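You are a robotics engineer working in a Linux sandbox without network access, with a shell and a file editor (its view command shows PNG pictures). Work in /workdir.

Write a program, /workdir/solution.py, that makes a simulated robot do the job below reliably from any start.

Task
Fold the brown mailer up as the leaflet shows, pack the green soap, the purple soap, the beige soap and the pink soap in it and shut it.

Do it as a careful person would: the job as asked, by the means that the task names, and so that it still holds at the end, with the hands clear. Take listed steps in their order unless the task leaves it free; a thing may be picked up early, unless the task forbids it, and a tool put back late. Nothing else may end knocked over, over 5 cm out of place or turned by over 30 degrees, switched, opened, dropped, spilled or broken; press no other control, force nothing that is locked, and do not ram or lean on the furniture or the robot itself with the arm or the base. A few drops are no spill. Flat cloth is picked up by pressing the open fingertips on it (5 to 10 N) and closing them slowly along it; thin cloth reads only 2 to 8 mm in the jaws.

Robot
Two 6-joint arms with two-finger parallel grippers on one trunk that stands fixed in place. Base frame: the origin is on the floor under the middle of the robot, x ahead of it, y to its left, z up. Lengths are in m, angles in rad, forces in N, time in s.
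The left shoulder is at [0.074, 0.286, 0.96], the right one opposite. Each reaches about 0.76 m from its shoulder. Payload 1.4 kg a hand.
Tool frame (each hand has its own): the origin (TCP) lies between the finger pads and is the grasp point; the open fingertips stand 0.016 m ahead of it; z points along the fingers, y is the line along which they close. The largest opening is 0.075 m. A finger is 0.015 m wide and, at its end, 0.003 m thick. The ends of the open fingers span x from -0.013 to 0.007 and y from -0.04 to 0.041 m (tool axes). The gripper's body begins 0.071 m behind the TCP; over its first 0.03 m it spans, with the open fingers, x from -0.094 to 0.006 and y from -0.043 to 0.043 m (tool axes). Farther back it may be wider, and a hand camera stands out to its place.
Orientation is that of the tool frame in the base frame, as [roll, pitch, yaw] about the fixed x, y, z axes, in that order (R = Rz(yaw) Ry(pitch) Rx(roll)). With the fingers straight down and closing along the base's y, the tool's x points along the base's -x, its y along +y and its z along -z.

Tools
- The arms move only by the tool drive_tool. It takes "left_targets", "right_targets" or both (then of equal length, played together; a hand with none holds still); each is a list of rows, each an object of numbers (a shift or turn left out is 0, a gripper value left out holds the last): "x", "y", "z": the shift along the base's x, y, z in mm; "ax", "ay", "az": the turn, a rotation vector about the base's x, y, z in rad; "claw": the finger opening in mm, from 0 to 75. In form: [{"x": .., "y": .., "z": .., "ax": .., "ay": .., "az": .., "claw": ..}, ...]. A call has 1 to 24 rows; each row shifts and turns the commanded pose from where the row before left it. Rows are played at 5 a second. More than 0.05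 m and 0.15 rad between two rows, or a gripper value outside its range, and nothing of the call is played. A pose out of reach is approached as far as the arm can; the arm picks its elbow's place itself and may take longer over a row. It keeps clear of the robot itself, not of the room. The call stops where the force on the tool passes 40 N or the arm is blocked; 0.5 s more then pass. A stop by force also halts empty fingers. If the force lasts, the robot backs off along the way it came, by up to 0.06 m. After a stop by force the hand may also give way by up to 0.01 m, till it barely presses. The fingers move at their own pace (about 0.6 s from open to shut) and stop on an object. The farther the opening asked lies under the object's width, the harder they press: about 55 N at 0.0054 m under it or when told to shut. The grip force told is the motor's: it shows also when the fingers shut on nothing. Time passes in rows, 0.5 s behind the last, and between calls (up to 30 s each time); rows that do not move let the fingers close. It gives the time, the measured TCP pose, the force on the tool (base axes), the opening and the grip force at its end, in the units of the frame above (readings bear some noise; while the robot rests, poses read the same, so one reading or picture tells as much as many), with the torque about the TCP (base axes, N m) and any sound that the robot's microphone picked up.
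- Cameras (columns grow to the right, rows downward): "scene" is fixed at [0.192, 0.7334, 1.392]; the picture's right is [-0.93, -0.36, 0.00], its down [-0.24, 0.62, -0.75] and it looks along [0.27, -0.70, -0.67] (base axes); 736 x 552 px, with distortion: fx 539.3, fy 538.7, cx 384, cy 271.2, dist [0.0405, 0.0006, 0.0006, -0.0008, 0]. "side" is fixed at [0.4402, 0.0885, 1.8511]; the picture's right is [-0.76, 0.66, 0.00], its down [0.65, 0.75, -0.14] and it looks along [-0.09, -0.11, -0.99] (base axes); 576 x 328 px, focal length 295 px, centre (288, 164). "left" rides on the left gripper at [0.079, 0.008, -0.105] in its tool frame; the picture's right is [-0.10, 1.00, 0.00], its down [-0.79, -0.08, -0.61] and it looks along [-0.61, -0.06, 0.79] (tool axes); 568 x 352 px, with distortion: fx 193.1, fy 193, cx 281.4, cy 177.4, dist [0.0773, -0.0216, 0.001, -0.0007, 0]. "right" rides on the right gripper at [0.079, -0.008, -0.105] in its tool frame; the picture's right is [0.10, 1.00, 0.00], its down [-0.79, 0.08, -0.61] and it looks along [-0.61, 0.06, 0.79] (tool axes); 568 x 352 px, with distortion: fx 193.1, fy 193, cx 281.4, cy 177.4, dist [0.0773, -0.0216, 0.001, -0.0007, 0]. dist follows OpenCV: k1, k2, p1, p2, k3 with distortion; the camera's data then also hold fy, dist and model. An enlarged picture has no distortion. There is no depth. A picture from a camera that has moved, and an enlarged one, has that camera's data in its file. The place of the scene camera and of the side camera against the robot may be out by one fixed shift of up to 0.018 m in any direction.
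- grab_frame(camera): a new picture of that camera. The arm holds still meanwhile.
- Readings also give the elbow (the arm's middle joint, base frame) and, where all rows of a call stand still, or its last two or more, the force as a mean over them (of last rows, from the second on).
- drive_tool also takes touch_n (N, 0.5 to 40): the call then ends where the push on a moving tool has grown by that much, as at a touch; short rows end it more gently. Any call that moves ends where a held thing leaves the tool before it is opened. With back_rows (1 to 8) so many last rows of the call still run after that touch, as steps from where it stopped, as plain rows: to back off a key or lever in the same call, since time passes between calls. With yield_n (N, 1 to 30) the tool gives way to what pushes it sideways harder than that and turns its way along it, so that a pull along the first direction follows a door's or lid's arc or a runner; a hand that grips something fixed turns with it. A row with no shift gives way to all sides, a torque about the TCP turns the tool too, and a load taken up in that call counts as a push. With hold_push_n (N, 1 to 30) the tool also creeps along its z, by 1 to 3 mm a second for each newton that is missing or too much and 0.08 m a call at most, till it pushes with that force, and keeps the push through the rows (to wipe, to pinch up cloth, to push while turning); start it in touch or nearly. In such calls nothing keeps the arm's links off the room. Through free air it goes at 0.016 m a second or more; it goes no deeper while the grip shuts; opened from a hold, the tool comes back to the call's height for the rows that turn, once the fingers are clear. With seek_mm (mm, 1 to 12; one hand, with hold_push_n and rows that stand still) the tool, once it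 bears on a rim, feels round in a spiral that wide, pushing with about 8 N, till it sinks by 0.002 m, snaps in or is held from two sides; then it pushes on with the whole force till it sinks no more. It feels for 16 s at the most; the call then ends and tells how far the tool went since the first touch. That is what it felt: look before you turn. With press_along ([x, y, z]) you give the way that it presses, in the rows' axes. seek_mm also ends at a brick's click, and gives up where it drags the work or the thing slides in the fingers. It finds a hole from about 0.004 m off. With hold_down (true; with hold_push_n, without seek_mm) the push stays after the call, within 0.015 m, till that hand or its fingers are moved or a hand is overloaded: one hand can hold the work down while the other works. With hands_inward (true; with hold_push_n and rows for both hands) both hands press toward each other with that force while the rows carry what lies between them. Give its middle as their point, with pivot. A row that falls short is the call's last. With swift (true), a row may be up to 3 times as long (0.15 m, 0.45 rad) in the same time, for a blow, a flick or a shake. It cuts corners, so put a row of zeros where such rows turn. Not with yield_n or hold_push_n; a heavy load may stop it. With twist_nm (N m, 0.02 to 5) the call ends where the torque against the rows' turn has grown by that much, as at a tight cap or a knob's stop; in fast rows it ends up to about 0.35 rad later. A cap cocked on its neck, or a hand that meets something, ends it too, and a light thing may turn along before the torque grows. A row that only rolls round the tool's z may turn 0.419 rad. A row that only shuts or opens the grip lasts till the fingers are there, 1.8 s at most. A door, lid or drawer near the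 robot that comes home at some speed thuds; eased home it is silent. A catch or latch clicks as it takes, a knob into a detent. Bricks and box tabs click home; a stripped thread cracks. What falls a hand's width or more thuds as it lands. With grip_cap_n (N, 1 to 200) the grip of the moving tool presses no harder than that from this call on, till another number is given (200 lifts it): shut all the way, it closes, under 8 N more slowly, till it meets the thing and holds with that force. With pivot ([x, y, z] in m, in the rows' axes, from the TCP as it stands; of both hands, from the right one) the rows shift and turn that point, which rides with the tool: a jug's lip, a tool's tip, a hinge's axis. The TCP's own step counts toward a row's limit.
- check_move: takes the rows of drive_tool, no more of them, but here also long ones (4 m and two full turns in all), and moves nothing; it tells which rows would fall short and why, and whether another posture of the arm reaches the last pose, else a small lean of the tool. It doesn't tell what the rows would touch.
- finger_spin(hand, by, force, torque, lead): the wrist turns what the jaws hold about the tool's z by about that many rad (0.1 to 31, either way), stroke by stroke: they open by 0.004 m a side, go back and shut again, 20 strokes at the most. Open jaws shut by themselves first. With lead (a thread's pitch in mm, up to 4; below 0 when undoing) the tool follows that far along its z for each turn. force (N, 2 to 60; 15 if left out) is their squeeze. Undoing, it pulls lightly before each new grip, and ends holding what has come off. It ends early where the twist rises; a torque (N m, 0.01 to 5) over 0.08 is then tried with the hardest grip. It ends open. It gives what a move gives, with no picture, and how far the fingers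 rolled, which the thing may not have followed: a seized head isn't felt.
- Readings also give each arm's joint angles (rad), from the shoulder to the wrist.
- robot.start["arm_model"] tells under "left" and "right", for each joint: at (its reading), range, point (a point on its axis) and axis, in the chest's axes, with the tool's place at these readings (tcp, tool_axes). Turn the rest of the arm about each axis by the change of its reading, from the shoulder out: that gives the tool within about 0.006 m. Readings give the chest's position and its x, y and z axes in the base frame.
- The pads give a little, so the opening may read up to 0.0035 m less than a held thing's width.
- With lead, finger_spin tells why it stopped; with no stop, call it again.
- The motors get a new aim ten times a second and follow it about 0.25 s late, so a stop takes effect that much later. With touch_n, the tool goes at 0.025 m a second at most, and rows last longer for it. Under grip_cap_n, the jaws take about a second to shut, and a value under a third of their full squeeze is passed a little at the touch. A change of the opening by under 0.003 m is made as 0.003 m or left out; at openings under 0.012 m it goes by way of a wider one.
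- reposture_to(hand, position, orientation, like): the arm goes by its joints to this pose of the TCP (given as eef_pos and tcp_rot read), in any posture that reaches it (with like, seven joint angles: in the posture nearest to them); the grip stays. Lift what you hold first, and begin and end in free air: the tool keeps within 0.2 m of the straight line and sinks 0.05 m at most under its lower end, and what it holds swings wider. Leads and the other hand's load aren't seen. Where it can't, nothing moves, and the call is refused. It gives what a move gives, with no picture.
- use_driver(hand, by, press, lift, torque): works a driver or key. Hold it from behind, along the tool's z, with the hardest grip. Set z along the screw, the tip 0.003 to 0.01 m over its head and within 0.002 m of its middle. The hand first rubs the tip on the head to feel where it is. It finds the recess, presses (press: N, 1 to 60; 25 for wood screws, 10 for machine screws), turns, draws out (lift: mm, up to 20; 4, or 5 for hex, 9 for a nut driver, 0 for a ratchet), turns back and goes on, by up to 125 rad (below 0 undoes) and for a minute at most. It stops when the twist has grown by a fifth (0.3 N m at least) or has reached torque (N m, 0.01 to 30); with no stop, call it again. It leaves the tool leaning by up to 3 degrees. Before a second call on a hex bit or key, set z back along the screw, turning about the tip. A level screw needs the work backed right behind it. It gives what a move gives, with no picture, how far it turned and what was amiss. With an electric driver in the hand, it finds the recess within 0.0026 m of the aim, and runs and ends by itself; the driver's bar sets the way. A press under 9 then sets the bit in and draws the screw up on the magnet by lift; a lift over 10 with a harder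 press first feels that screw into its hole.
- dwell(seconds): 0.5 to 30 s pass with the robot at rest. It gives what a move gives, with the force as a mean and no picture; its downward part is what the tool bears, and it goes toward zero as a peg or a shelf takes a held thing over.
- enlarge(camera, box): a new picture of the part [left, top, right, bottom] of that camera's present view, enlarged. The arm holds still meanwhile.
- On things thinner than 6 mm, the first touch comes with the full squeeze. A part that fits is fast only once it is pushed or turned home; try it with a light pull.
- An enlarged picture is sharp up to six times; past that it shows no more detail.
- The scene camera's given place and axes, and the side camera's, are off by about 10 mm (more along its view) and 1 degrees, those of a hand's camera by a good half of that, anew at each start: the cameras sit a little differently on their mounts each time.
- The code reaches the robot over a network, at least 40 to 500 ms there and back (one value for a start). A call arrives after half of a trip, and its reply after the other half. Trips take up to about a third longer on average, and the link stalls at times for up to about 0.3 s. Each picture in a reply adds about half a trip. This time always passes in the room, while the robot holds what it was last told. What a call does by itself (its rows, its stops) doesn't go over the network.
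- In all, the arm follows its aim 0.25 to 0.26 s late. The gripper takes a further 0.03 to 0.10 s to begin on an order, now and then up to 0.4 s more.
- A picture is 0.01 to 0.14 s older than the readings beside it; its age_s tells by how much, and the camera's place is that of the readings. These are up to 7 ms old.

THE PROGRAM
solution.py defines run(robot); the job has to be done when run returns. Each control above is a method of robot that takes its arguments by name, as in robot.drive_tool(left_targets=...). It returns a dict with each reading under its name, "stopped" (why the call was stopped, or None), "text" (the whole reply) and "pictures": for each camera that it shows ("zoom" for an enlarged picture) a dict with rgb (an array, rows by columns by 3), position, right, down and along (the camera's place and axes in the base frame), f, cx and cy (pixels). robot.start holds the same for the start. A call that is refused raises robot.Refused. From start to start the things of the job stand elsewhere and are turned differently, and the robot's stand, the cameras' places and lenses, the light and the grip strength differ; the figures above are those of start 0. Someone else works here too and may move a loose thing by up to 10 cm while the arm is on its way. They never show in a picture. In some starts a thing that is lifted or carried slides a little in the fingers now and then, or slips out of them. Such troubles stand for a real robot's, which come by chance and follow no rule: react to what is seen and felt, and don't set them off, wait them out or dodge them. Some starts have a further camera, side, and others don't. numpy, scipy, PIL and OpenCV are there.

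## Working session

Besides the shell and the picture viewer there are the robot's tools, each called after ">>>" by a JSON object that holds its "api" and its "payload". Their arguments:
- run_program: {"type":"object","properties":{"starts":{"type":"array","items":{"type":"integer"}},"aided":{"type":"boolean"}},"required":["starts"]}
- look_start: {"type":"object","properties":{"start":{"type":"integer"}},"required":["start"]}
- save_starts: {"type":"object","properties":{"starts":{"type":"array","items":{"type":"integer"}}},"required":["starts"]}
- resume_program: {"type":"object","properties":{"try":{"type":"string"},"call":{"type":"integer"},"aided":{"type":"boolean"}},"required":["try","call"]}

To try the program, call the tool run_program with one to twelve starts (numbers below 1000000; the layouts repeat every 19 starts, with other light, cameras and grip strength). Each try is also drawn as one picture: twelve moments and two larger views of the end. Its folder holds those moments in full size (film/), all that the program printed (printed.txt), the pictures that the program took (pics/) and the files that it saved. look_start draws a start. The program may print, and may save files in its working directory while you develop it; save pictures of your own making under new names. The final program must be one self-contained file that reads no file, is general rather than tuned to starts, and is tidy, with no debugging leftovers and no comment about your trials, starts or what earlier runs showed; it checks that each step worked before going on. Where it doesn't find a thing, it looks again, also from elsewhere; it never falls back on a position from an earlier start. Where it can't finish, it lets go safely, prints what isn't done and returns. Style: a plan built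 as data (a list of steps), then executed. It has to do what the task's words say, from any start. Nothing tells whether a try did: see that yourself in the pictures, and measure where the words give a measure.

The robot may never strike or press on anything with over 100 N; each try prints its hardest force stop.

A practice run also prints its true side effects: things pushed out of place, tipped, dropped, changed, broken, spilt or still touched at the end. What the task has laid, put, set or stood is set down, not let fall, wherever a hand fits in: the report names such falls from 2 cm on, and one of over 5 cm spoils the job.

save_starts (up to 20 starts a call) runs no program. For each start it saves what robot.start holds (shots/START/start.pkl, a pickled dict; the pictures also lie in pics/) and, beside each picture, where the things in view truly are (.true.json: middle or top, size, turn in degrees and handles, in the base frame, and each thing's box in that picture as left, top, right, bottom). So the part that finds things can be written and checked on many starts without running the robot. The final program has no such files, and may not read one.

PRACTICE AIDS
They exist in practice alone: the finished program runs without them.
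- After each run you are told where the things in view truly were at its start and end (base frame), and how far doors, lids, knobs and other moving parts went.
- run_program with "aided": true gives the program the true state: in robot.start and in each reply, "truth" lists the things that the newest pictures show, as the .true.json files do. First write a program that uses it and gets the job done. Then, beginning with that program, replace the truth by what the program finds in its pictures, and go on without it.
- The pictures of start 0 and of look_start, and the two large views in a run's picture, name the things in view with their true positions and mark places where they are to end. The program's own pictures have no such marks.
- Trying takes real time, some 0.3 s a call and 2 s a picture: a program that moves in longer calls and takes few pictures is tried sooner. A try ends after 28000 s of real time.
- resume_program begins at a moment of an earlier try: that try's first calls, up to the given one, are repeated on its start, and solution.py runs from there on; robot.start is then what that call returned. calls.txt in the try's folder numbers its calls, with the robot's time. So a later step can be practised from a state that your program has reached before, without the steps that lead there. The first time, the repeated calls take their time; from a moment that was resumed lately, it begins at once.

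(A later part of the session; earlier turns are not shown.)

View /tmp/m.png

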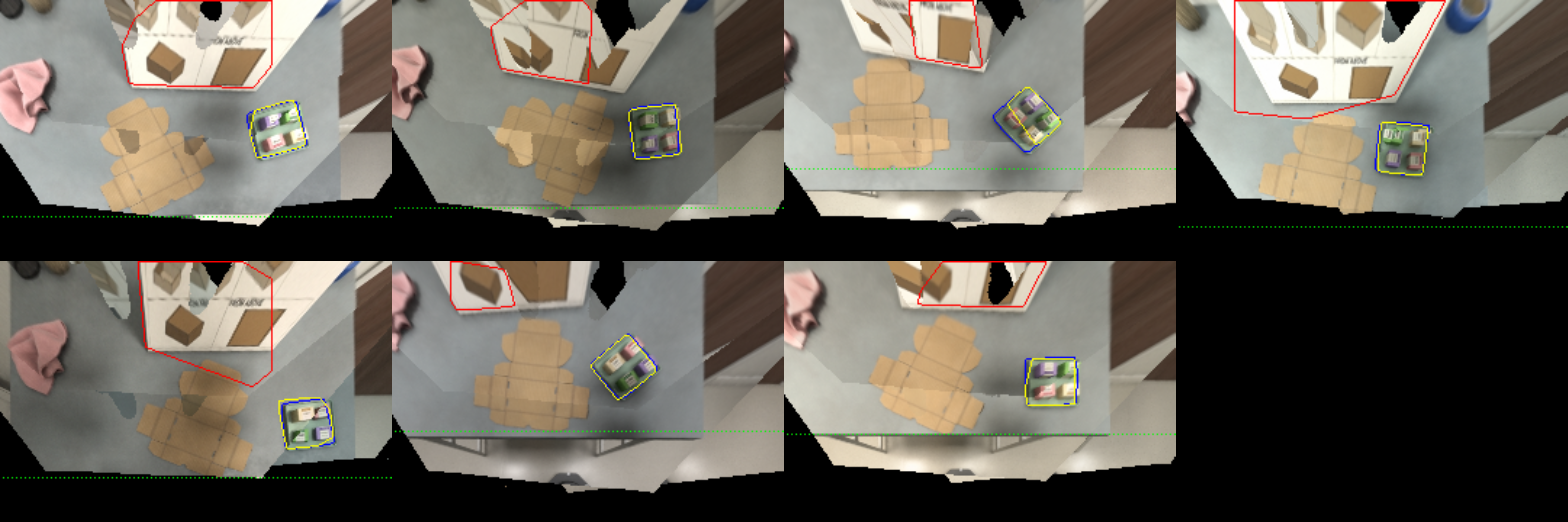

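```bash
cd /workdir; wc -l dev/*.py; cat dev/build.py; cat dev/kin.py
```

```text
   174 dev/arm.py
   242 dev/bench.py
   106 dev/blank.py
   134 dev/body.py
    13 dev/build.py
    59 dev/cam.py
   105 dev/debug.py
    41 dev/e0.py
    46 dev/e1.py
    39 dev/e2.py
    32 dev/e3.py
    24 dev/e4.py
     9 dev/ed.py
    42 dev/fake.py
   159 dev/kin.py
    16 dev/lib.py
    11 dev/mont.py
     6 dev/pics.py
    10 dev/plot.py
    40 dev/show.py
   410 dev/skills.py
   106 dev/table.py
   250 dev/track.py
  2074 total
import sys,glob,pickle,base64,zlib,ast,os
# build.py exp.py [run step|cNNN]
mods=os.environ.get('MODS','kin cam blank body arm track table bench skills').split()
src=''.join(open(f'/workdir/dev/{m}.py').read() for m in mods)+open('/workdir/dev/debug.py').read()+'\n'+open(sys.argv[1]).read()
st=''
if len(sys.argv)>2:
    d=sorted(glob.glob(f'/workdir/runs/{sys.argv[2]}*'))[0]
    if sys.argv[3][0]=='c':
        n=int(sys.argv[3][1:]); s=pickle.load(open(glob.glob(f'{d}/c{n:04d}_*.pkl')[0],'rb'))['state']; s.update(calls=n,step=0); s.setdefault('bench',pickle.load(open(sorted(glob.glob(d+'/state*.pkl'))[-1],'rb'))['bench']); raw=pickle.dumps(s)
    else: raw=open(f'{d}/state{int(sys.argv[3]):02d}.pkl','rb').read()
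    st=base64.b64encode(zlib.compress(raw)).decode()
    print('resume',os.path.basename(d),'call',pickle.loads(raw)['calls'])
src+=f'\nSTATE={st!r}\n'; ast.parse(src); open('/workdir/solution.py','w').write(src)
import functools
from typing import Callable, NamedTuple

import cv2
import numpy as np
from scipy import ndimage
from scipy.optimize import least_squares
from scipy.sparse.csgraph import dijkstra
from scipy.spatial import ConvexHull, cKDTree
from scipy.spatial.transform import Rotation as Rot

MM, DEG = 0.001, np.pi / 180
TABLE = 0.74
HANDS = ("left", "right")
OTHER = {"left": "right", "right": "left"}
EX, EY, EZ = np.eye(3)


class Trouble(Exception):
    """A step can't be done as things stand."""


# ---------------------------------------------------------------- geometry

def rot(vector):
    return Rot.from_rotvec(vector).as_matrix()


def rotvec(matrix):
    return Rot.from_matrix(matrix).as_rotvec()


def norm(v):
    return np.linalg.norm(v, axis=-1)


def unit(v):
    v = np.asarray(v, float)
    return v / np.maximum(norm(v), 1e-12)[..., None]


def wrapped(angle, period=2 * np.pi):
    return (angle + period / 2) % period - period / 2


def frame(R=np.eye(3), p=(0, 0, 0)):
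    R, p = np.asarray(R), np.asarray(p)
    T = np.zeros(np.broadcast_shapes(R.shape[:-2], p.shape[:-1]) + (4, 4))
    T[..., :3, :3], T[..., :3, 3], T[..., 3, 3] = R, p, 1
    return T


def turned(R, v):
    return (R @ np.asarray(v, float)[..., None])[..., 0]


def inv(T):
    back = np.swapaxes(T[..., :3, :3], -1, -2)
    return frame(back, -turned(back, T[..., :3, 3]))


def apply(T, points):
    """The points (one, or rows of them) moved by each of the motions T."""
    points = np.asarray(points, T.dtype)
    shift = T[..., :3, 3] if points.ndim == 1 else T[..., None, :3, 3]
    return points @ np.swapaxes(T[..., :3, :3], -1, -2) + shift


def about(point, axis, angle):
    """The motion that turns by angle about the line through point along axis."""
    R = rot(np.asarray(axis, float) * angle)
    return frame(R, point - R @ point)


def shifted(T, d):
    return frame(T[..., :3, :3], T[..., :3, 3] + d)


def blend(A, B, t):
    return frame(rot(t * rotvec(B[:3, :3] @ A[:3, :3].T)) @ A[:3, :3], A[:3, 3] + t * (B[:3, 3] - A[:3, 3]))


def axes(z, x):
    """Tool axes with the fingers along z and the camera side as near to x as can be."""
    z = unit(z)
    x = unit(np.asarray(x, float) - np.dot(x, z) * z)
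    return np.column_stack([x, np.cross(z, x), z])


def on_table(x, y, yaw, z=TABLE + MM):
    return frame(rot(EZ * yaw), (x, y, z))


def yaw_of(T):
    return np.arctan2(T[1, 0], T[0, 0])


# ---------------------------------------------------------------- the arms

SHOULDER = {"left": np.array([0.06, 0.3, 0.96]), "right": np.array([0.06, -0.3, 0.96])}
UPPER, FORE, FORE_BEND = 0.264, np.hypot(0.245, 0.06), np.arctan2(0.06, 0.245)
LIMITS = np.array([[-2.58, 2.58], [-1.536, 2.059], [0.035, 3.054], [-1.536, 1.536], [-1.536, 1.536], [-2.059, 2.059]])
TIP = np.array([0, 0, 0.016])


def joints(hand, T):
    """Joint angles (elbow up) for tool poses T; out of reach, the elbow is straight."""
    x, z = T[..., :3, 0], T[..., :3, 2]
    w = T[..., :3, 3] - 0.044 * x - 0.1663 * z - SHOULDER[hand]
    q1 = np.arctan2(w[..., 1], w[..., 0])
    c, s = np.cos(q1), np.sin(q1)
    zr, zt = z[..., 0] * c + z[..., 1] * s, z[..., 1] * c - z[..., 0] * s
    xr, xt = x[..., 0] * c + x[..., 1] * s, x[..., 1] * c - x[..., 0] * s
    pitch, q5 = np.arctan2(-zr, -z[..., 2]), np.arcsin(np.clip(zt, -1, 1))
    r = np.hypot(w[..., 0], w[..., 1]) + 0.074 * np.sin(pitch) - 0.02
    h = w[..., 2] + 0.074 * np.cos(pitch)
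    bend = np.arccos(np.clip((r * r + h * h - UPPER ** 2 - FORE ** 2) / (2 * UPPER * FORE), -1, 1))
    q2 = np.arctan2(r, h) - np.arctan2(FORE * np.sin(bend), UPPER + FORE * np.cos(bend))
    q3 = bend + FORE_BEND
    q6 = np.arctan2(xt / np.maximum(np.cos(q5), 1e-9), x[..., 2] * np.sin(pitch) - xr * np.cos(pitch))
    return np.stack([q1, q2, q3, pitch + np.pi - q2 - q3, q5, q6], -1)


def leeway(q):
    """The least angle by which a joint stays off its stop, or the elbow off being stretched."""
    return np.minimum(np.minimum(q - LIMITS[:, 0], LIMITS[:, 1] - q).min(-1), 0.5 * (q[..., 2] - FORE_BEND - 0.25))


def chain(hand, q):
    """Tool poses for joint angles q, with a point on each joint's axis and those axes."""
    a1, a2, a3, a4, a5, a6 = np.moveaxis(np.asarray(q)[..., None], -2, 0)
    out, side = np.cos(a1) * EX + np.sin(a1) * EY, np.cos(a1) * EY - np.sin(a1) * EX

    def way(angle):
        return np.sin(angle) * out + np.cos(angle) * EZ
    p1 = SHOULDER[hand] + 0 * out
    p2 = p1 + 0.02 * out
    p3 = p2 + UPPER * way(a2)
    p4 = p3 + FORE * way(a2 + a3 - FORE_BEND)
    down, ahead = way(a2 + a3 + a4), way(a2 + a3 + a4 - np.pi / 2)
    p5 = p4 + 0.074 * down
    z, y = np.cos(a5) * down + np.sin(a5) * side, np.cos(a5) * side - np.sin(a5) * down
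    x, y = np.sin(a6) * y - np.cos(a6) * ahead, np.cos(a6) * y + np.sin(a6) * ahead
    T = frame(np.stack([x, y, z], -1), p5 + 0.044 * x + 0.1663 * z)
    return T, np.stack([p1, p2, p3, p4, p5, p5], -2), np.stack([EZ + 0 * out, side, side, side, ahead, z], -2)


def torques(hand, q, force):
    """The joint torques with which the fingertips push with this force."""
    T, points, ways = chain(hand, q)
    return turned(np.cross(ways, apply(T, TIP)[..., None, :] - points), force)


def weight(hand, q):
    """The torques that the arm's own weight puts on its joints."""
    T, p, ways = chain(hand, q)
    parts = [((p[1] + p[2]) / 2, 1.4, 2), ((p[2] + p[3]) / 2, 1.0, 3), (p[3], 0.4, 3), (p[4], 0.35, 4),
             (apply(T, [-0.035, 0, -0.1]), 0.8, 6)]
    return sum((np.cross(at - p, -9.81 * mass * EZ) * ways).sum(1) * (np.arange(6) < borne_by) for at, mass, borne_by in parts)
```

```bash
cd /workdir; cat dev/cam.py dev/blank.py dev/body.py
```

```text
# ---------------------------------------------------------------- pictures

class View:
    """A picture with its lens and the pose (camera to base) that came with it."""

    def __init__(self, picture):
        self.rgb = np.asarray(picture["rgb"])[..., :3].astype(np.float32)
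        self.size = np.array(self.rgb.shape[1::-1])
        self.focal = np.array([picture["f"], picture.get("fy", picture["f"])])
        self.centre = np.array([picture["cx"], picture["cy"]])
        self.dist = np.asarray(picture.get("dist", np.zeros(5)), float)
        turn = Rot.from_matrix(np.column_stack([picture[k] for k in ("right", "down", "along")])).as_matrix()
        self.pose = frame(turn, picture["position"])

    def pixels(self, p):
        """Pixels of points given in the camera's axes; those that it can't see land far outside."""
        k1, k2, p1, p2, k3 = self.dist
        depth = np.maximum(p[..., 2], 1e-4)
        x, y = p[..., 0] / depth, p[..., 1] / depth
        r2 = np.minimum(x * x + y * y, 3.2)
        gain = 1 + r2 * (k1 + r2 * (k2 + r2 * k3))
        u = x * gain + 2 * p1 * x * y + p2 * (r2 + 2 * x * x)
        v = y * gain + 2 * p2 * x * y + p1 * (r2 + 2 * y * y)
        return np.clip(np.stack([u, v], -1), -20, 20) * self.focal + self.centre

    def project(self, points, pose):
        return self.pixels(apply(inv(pose), points))

    def on_level(self, uv, z, pose):
        """Where the rays through these pixels meet the level plane at height z."""
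        K = np.array([[self.focal[0], 0, self.centre[0]], [0, self.focal[1], self.centre[1]], [0, 0, 1]])
        xy = cv2.undistortPoints(np.asarray(uv, float).reshape(-1, 1, 2), K, self.dist)[:, 0]
        ways = np.column_stack([xy, np.ones(len(xy))]) @ pose[:3, :3].T
        return pose[:3, 3] + ways * ((z - pose[2, 3]) / np.minimum(ways[:, 2:], -1e-6))

    def holds(self, uv, border=2):
        return np.all((uv >= border) & (uv <= self.size - 1 - border), -1)


def sample(image, uv):
    uv = np.atleast_2d(uv).astype(np.float32)
    grid = uv if uv.ndim == 3 else uv[None]
    out = cv2.remap(image, grid[..., 0], grid[..., 1], cv2.INTER_LINEAR, borderMode=cv2.BORDER_REPLICATE)
    return out if uv.ndim == 3 else out[0]


def nudge(T, d):
    """T shifted by d[:3] and turned by d[3:] in its own axes."""
    return T @ frame(rot(d[3:6]), d[:3])


def peak(score, steps):
    """For each row of score, the place of its highest value between the steps, and that value."""
    i = np.clip(score.argmax(1), 1, score.shape[1] - 2)
    a, b, c = (np.take_along_axis(score, (i + k)[:, None], 1)[:, 0] for k in (-1, 0, 1))
    part = np.clip(0.5 * (a - c) / np.minimum(a - 2 * b + c, -1e-9), -1, 1)
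    return steps[i] + part * (steps[1] - steps[0]), b



# ---------------------------------------------------------------- the mailer

HALF_CARD = 1 * MM
SIDES = {"right": 1, "left": -1}
ENDS = {"back": 1, "front": -1}
SLOT = [(79.1, 17.8), (83.3, 17.8), (83.3, 41.5), (79.1, 41.5)]


def mirrored(half):
    """A panel's outline from its half at x > 0."""
    return half + [(-x, y) for x, y in half[::-1]]


def cut_panels():
    """The flat blank in mm, x to its right, y to its lid: name -> (parent, crease point, outward way, outline)."""
    arc = np.linspace(0, np.pi / 2, 6)
    notch = [(11 * np.cos(a), -108.3 + 11 * np.sin(a)) for a in arc[:-1]]
    corner = [(49.8 + 23 * np.cos(a), 241.6 + 23 * np.sin(a)) for a in arc]
    panels = {
        "base": (None, None, None, mirrored([(87.1, -56.2), (87.1, 56.2)])),
        "front wall": ("base", (0, -56.2), (0, -1), mirrored([(84, -56.2), (84, -108.3)] + notch)),
        "back wall": ("base", (0, 56.2), (0, 1), mirrored([(84, 56.2), (84, 108.3)])),
        "lid": ("back wall", (0, 108.3), (0, 1), mirrored([(76.8, 108.3), (76.8, 217.6)])),
        "tuck flap": ("lid", (0, 217.6), (0, 1), mirrored([(72.8, 217.6)] + corner)),
    }
    ear = [(84, 58.8), (132, 58.8), (136, 62.8), (136, 90.8), (112, 104.8), (84, 106.3)]
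    wing = [(76.8, 110.8), (84, 112.3), (91, 115.7), (98, 122.1), (105.8, 131.5), (113.7, 144.4), (120.7, 157.3),
            (120.7, 196.8), (76.8, 212.1)]
    inner = [(145.5, 53.6), (195.3, 50.5), (195.3, 40.5), (197.7, 38.5), (197.7, 21), (195.3, 19)]
    for side, s in SIDES.items():
        def add(name, parent, half, both=False, end=1):
            points = half + [(x, -y) for x, y in half[::-1]] if both else half
            panels[f"{side} {name}"] = (parent, (s * half[0][0], 0), (s, 0), [(s * x, end * y) for x, y in points])
        for end, e in ENDS.items():
            add(f"{end} ear", f"{end} wall", ear, end=e)
        add("outer wall", "base", [(87.1, 57), (139.5, 57)], True)
        add("wall top", f"{side} outer wall", [(139.5, 54), (145.5, 53.6)], True)
        add("inner wall", f"{side} wall top", inner, True)
        add("wing", "lid", wing)
    return panels


class Blank:
    """The blank's shape: its panels and creases, with points on the panels' rims and faces."""

    def __init__(self):
        panels = cut_panels()
        self.names = list(panels)
        self.index = {name: i for i, name in enumerate(self.names)}
        self.parent = [self.index.get(p[0], -2) for p in panels.values()]
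        self.crease = np.array([[*(p[1] or (0, 0)), 0] for p in panels.values()]) * MM
        self.outward = np.array([[*(p[2] or (1, 0)), 0] for p in panels.values()], float)
        self.axis = np.cross(self.outward, EZ)
        self.carries = np.eye(len(panels), dtype=bool)
        for i, parent in list(enumerate(self.parent))[1:]:
            self.carries[:, i] |= self.carries[:, parent]
        self.outline = [np.array([[x, y, 0] for x, y in p[3]]) * MM for p in panels.values()]
        slots = [np.array([[s * x, e * y, 0] for x, y in SLOT]) * MM for s in (1, -1) for e in (1, -1)]
        self.map = np.full((1200, 1200), -1, np.int16)
        rim = []
        for i, outline in list(enumerate(self.outline)) + [(-1, slot) for slot in slots]:
            cv2.fillPoly(self.map, [np.round((outline[:, :2] * 2000 + 600) * 16).astype(np.int32)], i, shift=4)
            after = np.roll(outline, -1, 0)
            turn = np.sign(np.cross(outline, after)[:, 2].sum() * (i + 0.5))
            for a, b in zip(outline, after):
                count = int(norm(b - a) / (4 * MM) + 0.3)
                rim += [(a + (k + 0.5) / count * (b - a), np.cross(unit(b - a), EZ) * turn, max(i, 0)) for k in range(count)]
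        self.points, self.normals, self.owner = map(np.array, zip(*rim))
        self.beyond = self.panel_at(self.points + self.normals * 0.9 * MM)
        self.at_root = self.beyond == np.take(self.parent, self.owner)
        self.hinged = np.bincount(self.owner, self.at_root) * 4 * MM
        rims = [np.vstack([np.linspace(a, b, 1 + int(norm(b - a) / 0.02), endpoint=False) for a, b in zip(outline, np.roll(outline, -1, 0))])
                for outline in self.outline]
        self.rim, self.rim_ends = np.vstack(rims), np.cumsum([len(rim) for rim in rims])[:-1]
        self.rim_owner = np.repeat(np.arange(len(rims)), [len(rim) for rim in rims])
        grid = np.stack(np.meshgrid(np.arange(-200, 201, 8), np.arange(-108, 270, 8), [0]), -1).reshape(-1, 3) * MM
        self.face = grid[self.panel_at(grid) >= 0]
        self.skin = np.vstack([self.points, self.face])
        self.skin_owner = np.r_[self.owner, self.panel_at(self.face)]

    def panel_at(self, flat):
        cell = np.clip(np.round(flat[..., :2] * 2000 + 600), 0, 1199).astype(int)
        return self.map[cell[..., 1], cell[..., 0]]

    def frames(self, pose, angles):
        """For each panel, the motion from the flat drawing to its place."""
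        R = rot(self.axis * angles[:, None])
        out = frame(R, self.crease - turned(R, self.crease))
        out[0] = pose
        for i in range(1, len(out)):
            out[i] = out[self.parent[i]] @ out[i]
        return out

    def hinges(self, frames):
        """A point on each crease, and each crease's direction."""
        return turned(frames[:, :3, :3], self.crease) + frames[:, :3, 3], turned(frames[:, :3, :3], self.axis)

    def cloud(self, frames):
        T = frames[self.skin_owner]
        return turned(T[:, :3, :3], self.skin) + T[:, :3, 3]


BLANK = Blank()


# ---------------------------------------------------------------- the room that an arm takes up

GRID_START, GRID_END, CELL = np.array([-140, 0, -250]), np.array([160, 120, 62]), 2
PAD_Z, PAD_THICKNESS = np.array([-48, -12, 19]), np.array([22.5, 7.45, 1.97])
BALL = np.array([[x, y, z] for x in (-1, 0, 1) for y in (-1, 0, 1) for z in (-1, 0, 1) if x or y or z], float)
LINK_RADIUS = 0.072


class Shape:
    """The hand at one opening (mm), as a grid of distances and as points on its skin."""

    def __init__(self, opening):
        x, y, z = np.ogrid[tuple(slice(a, b, CELL) for a, b in zip(GRID_START, GRID_END))]
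        half, deep = opening / 2, (x >= -94) & (x <= 6)
        solid = ((x <= 6) & (x >= -5 - 0.92 * (16 - z)) & (z <= 16) & (z >= -56) & (y >= half - 1)
                 & (y <= half + np.interp(z, PAD_Z, PAD_THICKNESS)))
        solid |= deep & (z >= -80) & (z <= -48) & (y <= half + 33)
        solid |= deep & (z >= -94) & (z <= -70) & (y <= 44)
        solid |= (np.hypot(x + 44, y) <= 30) & (z <= -90) & (z >= -200)
        solid |= (x >= -94) & (x <= 80) & (np.hypot(y, z + 116) <= 18)
        solid |= np.hypot(np.hypot(x - 87, y - 6), z + 120) <= 26
        gap = np.minimum(ndimage.distance_transform_edt(~solid) * CELL, 40) * MM
        wanted = np.clip(np.hypot(np.hypot(x, y - half), z - 16), 20, 80) * 0.1 * MM
        self.gap, self.share = gap.astype(np.float16), (gap / wanted).astype(np.float16)
        self.share[gap >= 40 * MM] = 5
        cells = np.argwhere(solid & ~ndimage.binary_erosion(solid))
        skin = (cells * CELL + GRID_START) * MM
        skin = np.vstack([skin, skin * [1, -1, 1]])
        self.skin = thinned(skin, 10 * MM)
        self.hull = thinned(skin[ConvexHull(skin).vertices], 4 * MM)
        self.hull_wanted = wanted[tuple(self.cells(self.hull).T)]
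        self.behind_tips = self.hull[:, 2] < 0

    @staticmethod
    def cells(points):
        p = points * np.float32(1 / MM / CELL)
        p[..., 1] = np.abs(p[..., 1])
        return np.clip(p + np.float32(0.5 - GRID_START / CELL), 0, (GRID_END - GRID_START) // CELL - 1).astype(np.int16)


@functools.cache
def shape_at(opening):
    return Shape(opening)


def shape(opening):
    return shape_at(4 * round(opening / MM / 4))


def thinned(points, cell):
    return points[np.unique(np.round(points / cell), axis=0, return_index=True)[1]]


def link_balls(hand, q):
    """The middles of balls that cover the arm from its elbow to its wrist."""
    _, p, ways = chain(hand, q)
    elbow, wrist, last = p[..., 2, :], p[..., 3, :], p[..., 4, :]
    along = [elbow + t * (wrist - elbow) for t in np.linspace(0, 1, 6)]
    motor = [wrist + t * (last - wrist) + ahead * ways[..., 4, :] for t, ahead in ((0.3, 0.04), (0.8, 0.06), (1, 0))]
    return np.stack(along + motor, -2)


def trunk_gap(p):
    bar = np.hypot(np.maximum(p[..., 0] - 0.15, 0), np.maximum(p[..., 2] - 0.855, 0))
    column = np.hypot(p[..., 0] - 0.06, np.abs(p[..., 1]) - 0.3) - 0.065
    return np.minimum(np.minimum(bar, column), p[..., 0] - 0.06)


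def clearance(arm, poses, opening, cloud, working=True, floor=TABLE):
    """How clear the arm is of the cloud, the table and the trunk at each pose: in m or, for a working hand,
    as a multiple of a margin that dwindles toward the fingertips."""
    hand = shape(opening)
    grid, wanted, margin = (hand.share, hand.hull_wanted, 8 * MM) if working else (hand.gap, 1, 1)
    hull = apply(poses, hand.hull)
    height = np.where(hand.behind_tips | (not working), hull[..., 2] - floor, 1)
    least = (np.minimum(height, trunk_gap(hull)) / wanted).min(1)
    balls = link_balls(arm.hand, arm.solve(poses))
    links = np.hstack([cKDTree(cloud).query(balls, distance_upper_bound=0.1)[0], trunk_gap(balls[:, -3:]) + 0.034])
    least = np.minimum(least, (links.min(1) - LINK_RADIUS) / margin)
    for i in range(0, len(poses), 64):
        some = poses[i:i + 64]
        middle = some[:, :3, 3].mean(0)
        near = cloud[norm(cloud - middle) < 0.27 + norm(some[:, :3, 3] - middle).max()]
        cells = hand.cells(apply(inv(some).astype(np.float32), near))
        least[i:i + 64] = np.minimum(least[i:i + 64], grid[cells[..., 0], cells[..., 1], cells[..., 2]].min(1, initial=5))
    return least


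def arm_cloud(arm, poses, openings):
    """Points on the arm's skin at these poses."""
    balls = link_balls(arm.hand, arm.solve(poses))[..., None, :] + LINK_RADIUS * unit(BALL)
    hands = [apply(pose, shape(opening).skin) for pose, opening in zip(poses, np.broadcast_to(openings, len(poses)))]
    return thinned(np.vstack([*hands, balls.reshape(-1, 3)]), 10 * MM)


def route(arm, goal, opening, things, other):
    """Poses that take the hand to the goal through free air, found on a lazily checked road map."""
    def between(a, b):
        return np.linspace(a, b, 2 + int(norm((a - b) * reach) / 0.012))

    def gaps(qs):
        at = arm.placed(qs)
        return np.minimum(clearance(arm, at, opening, things, False), 0.7 * clearance(arm, at, opening, other, False, 0))

    reach = np.array([0.45, 0.45, 0.4, 0.26, 0.19, 0.11])
    ends = np.array([arm.solve(arm.aim), arm.solve(goal)])
    at_ends = gaps(ends)
    random = np.random.default_rng(0)
    mixed = np.clip(random.uniform(-0.5, 1.5, (400, 1)) + random.normal(0, 0.15, (400, 6)), 0, 1)
    poses = arm.placed(ends[0] + mixed * (ends[1] - ends[0]))
    nodes = arm.solve(shifted(poses, (random.normal(0, 0.06, (400, 3)) + 0.1 * EZ) * random.uniform(0.2, 1.4, (400, 1))))
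    nodes = nodes[leeway(nodes) > 0.05]
    nodes = np.vstack([ends, nodes[gaps(nodes) > 0.022][:120]])
    cost = norm((nodes[:, None] - nodes) * reach) + 0.03
    checked = set()
    for _ in range(400):
        far, came = dijkstra(cost, indices=1, return_predecessors=True)
        if far[0] > 50:
            break
        way = [0]
        while way[-1] != 1:
            way.append(came[way[-1]])
        for a, b in (leg for leg in zip(way, way[1:]) if leg not in checked):
            qs = between(nodes[a], nodes[b])
            allowed = (0.8 * at_ends - MM + 0.08 * norm((qs[:, None] - ends) * reach)).min(1)
            if np.any(gaps(qs) < np.minimum(allowed, 0.022)):
                cost[a, b] = cost[b, a] = 100
                break
            checked.add((a, b))
        else:
            return list(arm.placed(np.vstack([between(nodes[a], nodes[b])[1:] for a, b in zip(way, way[1:])])))
    raise Trouble(f"no free way for the {arm.hand} hand")
```

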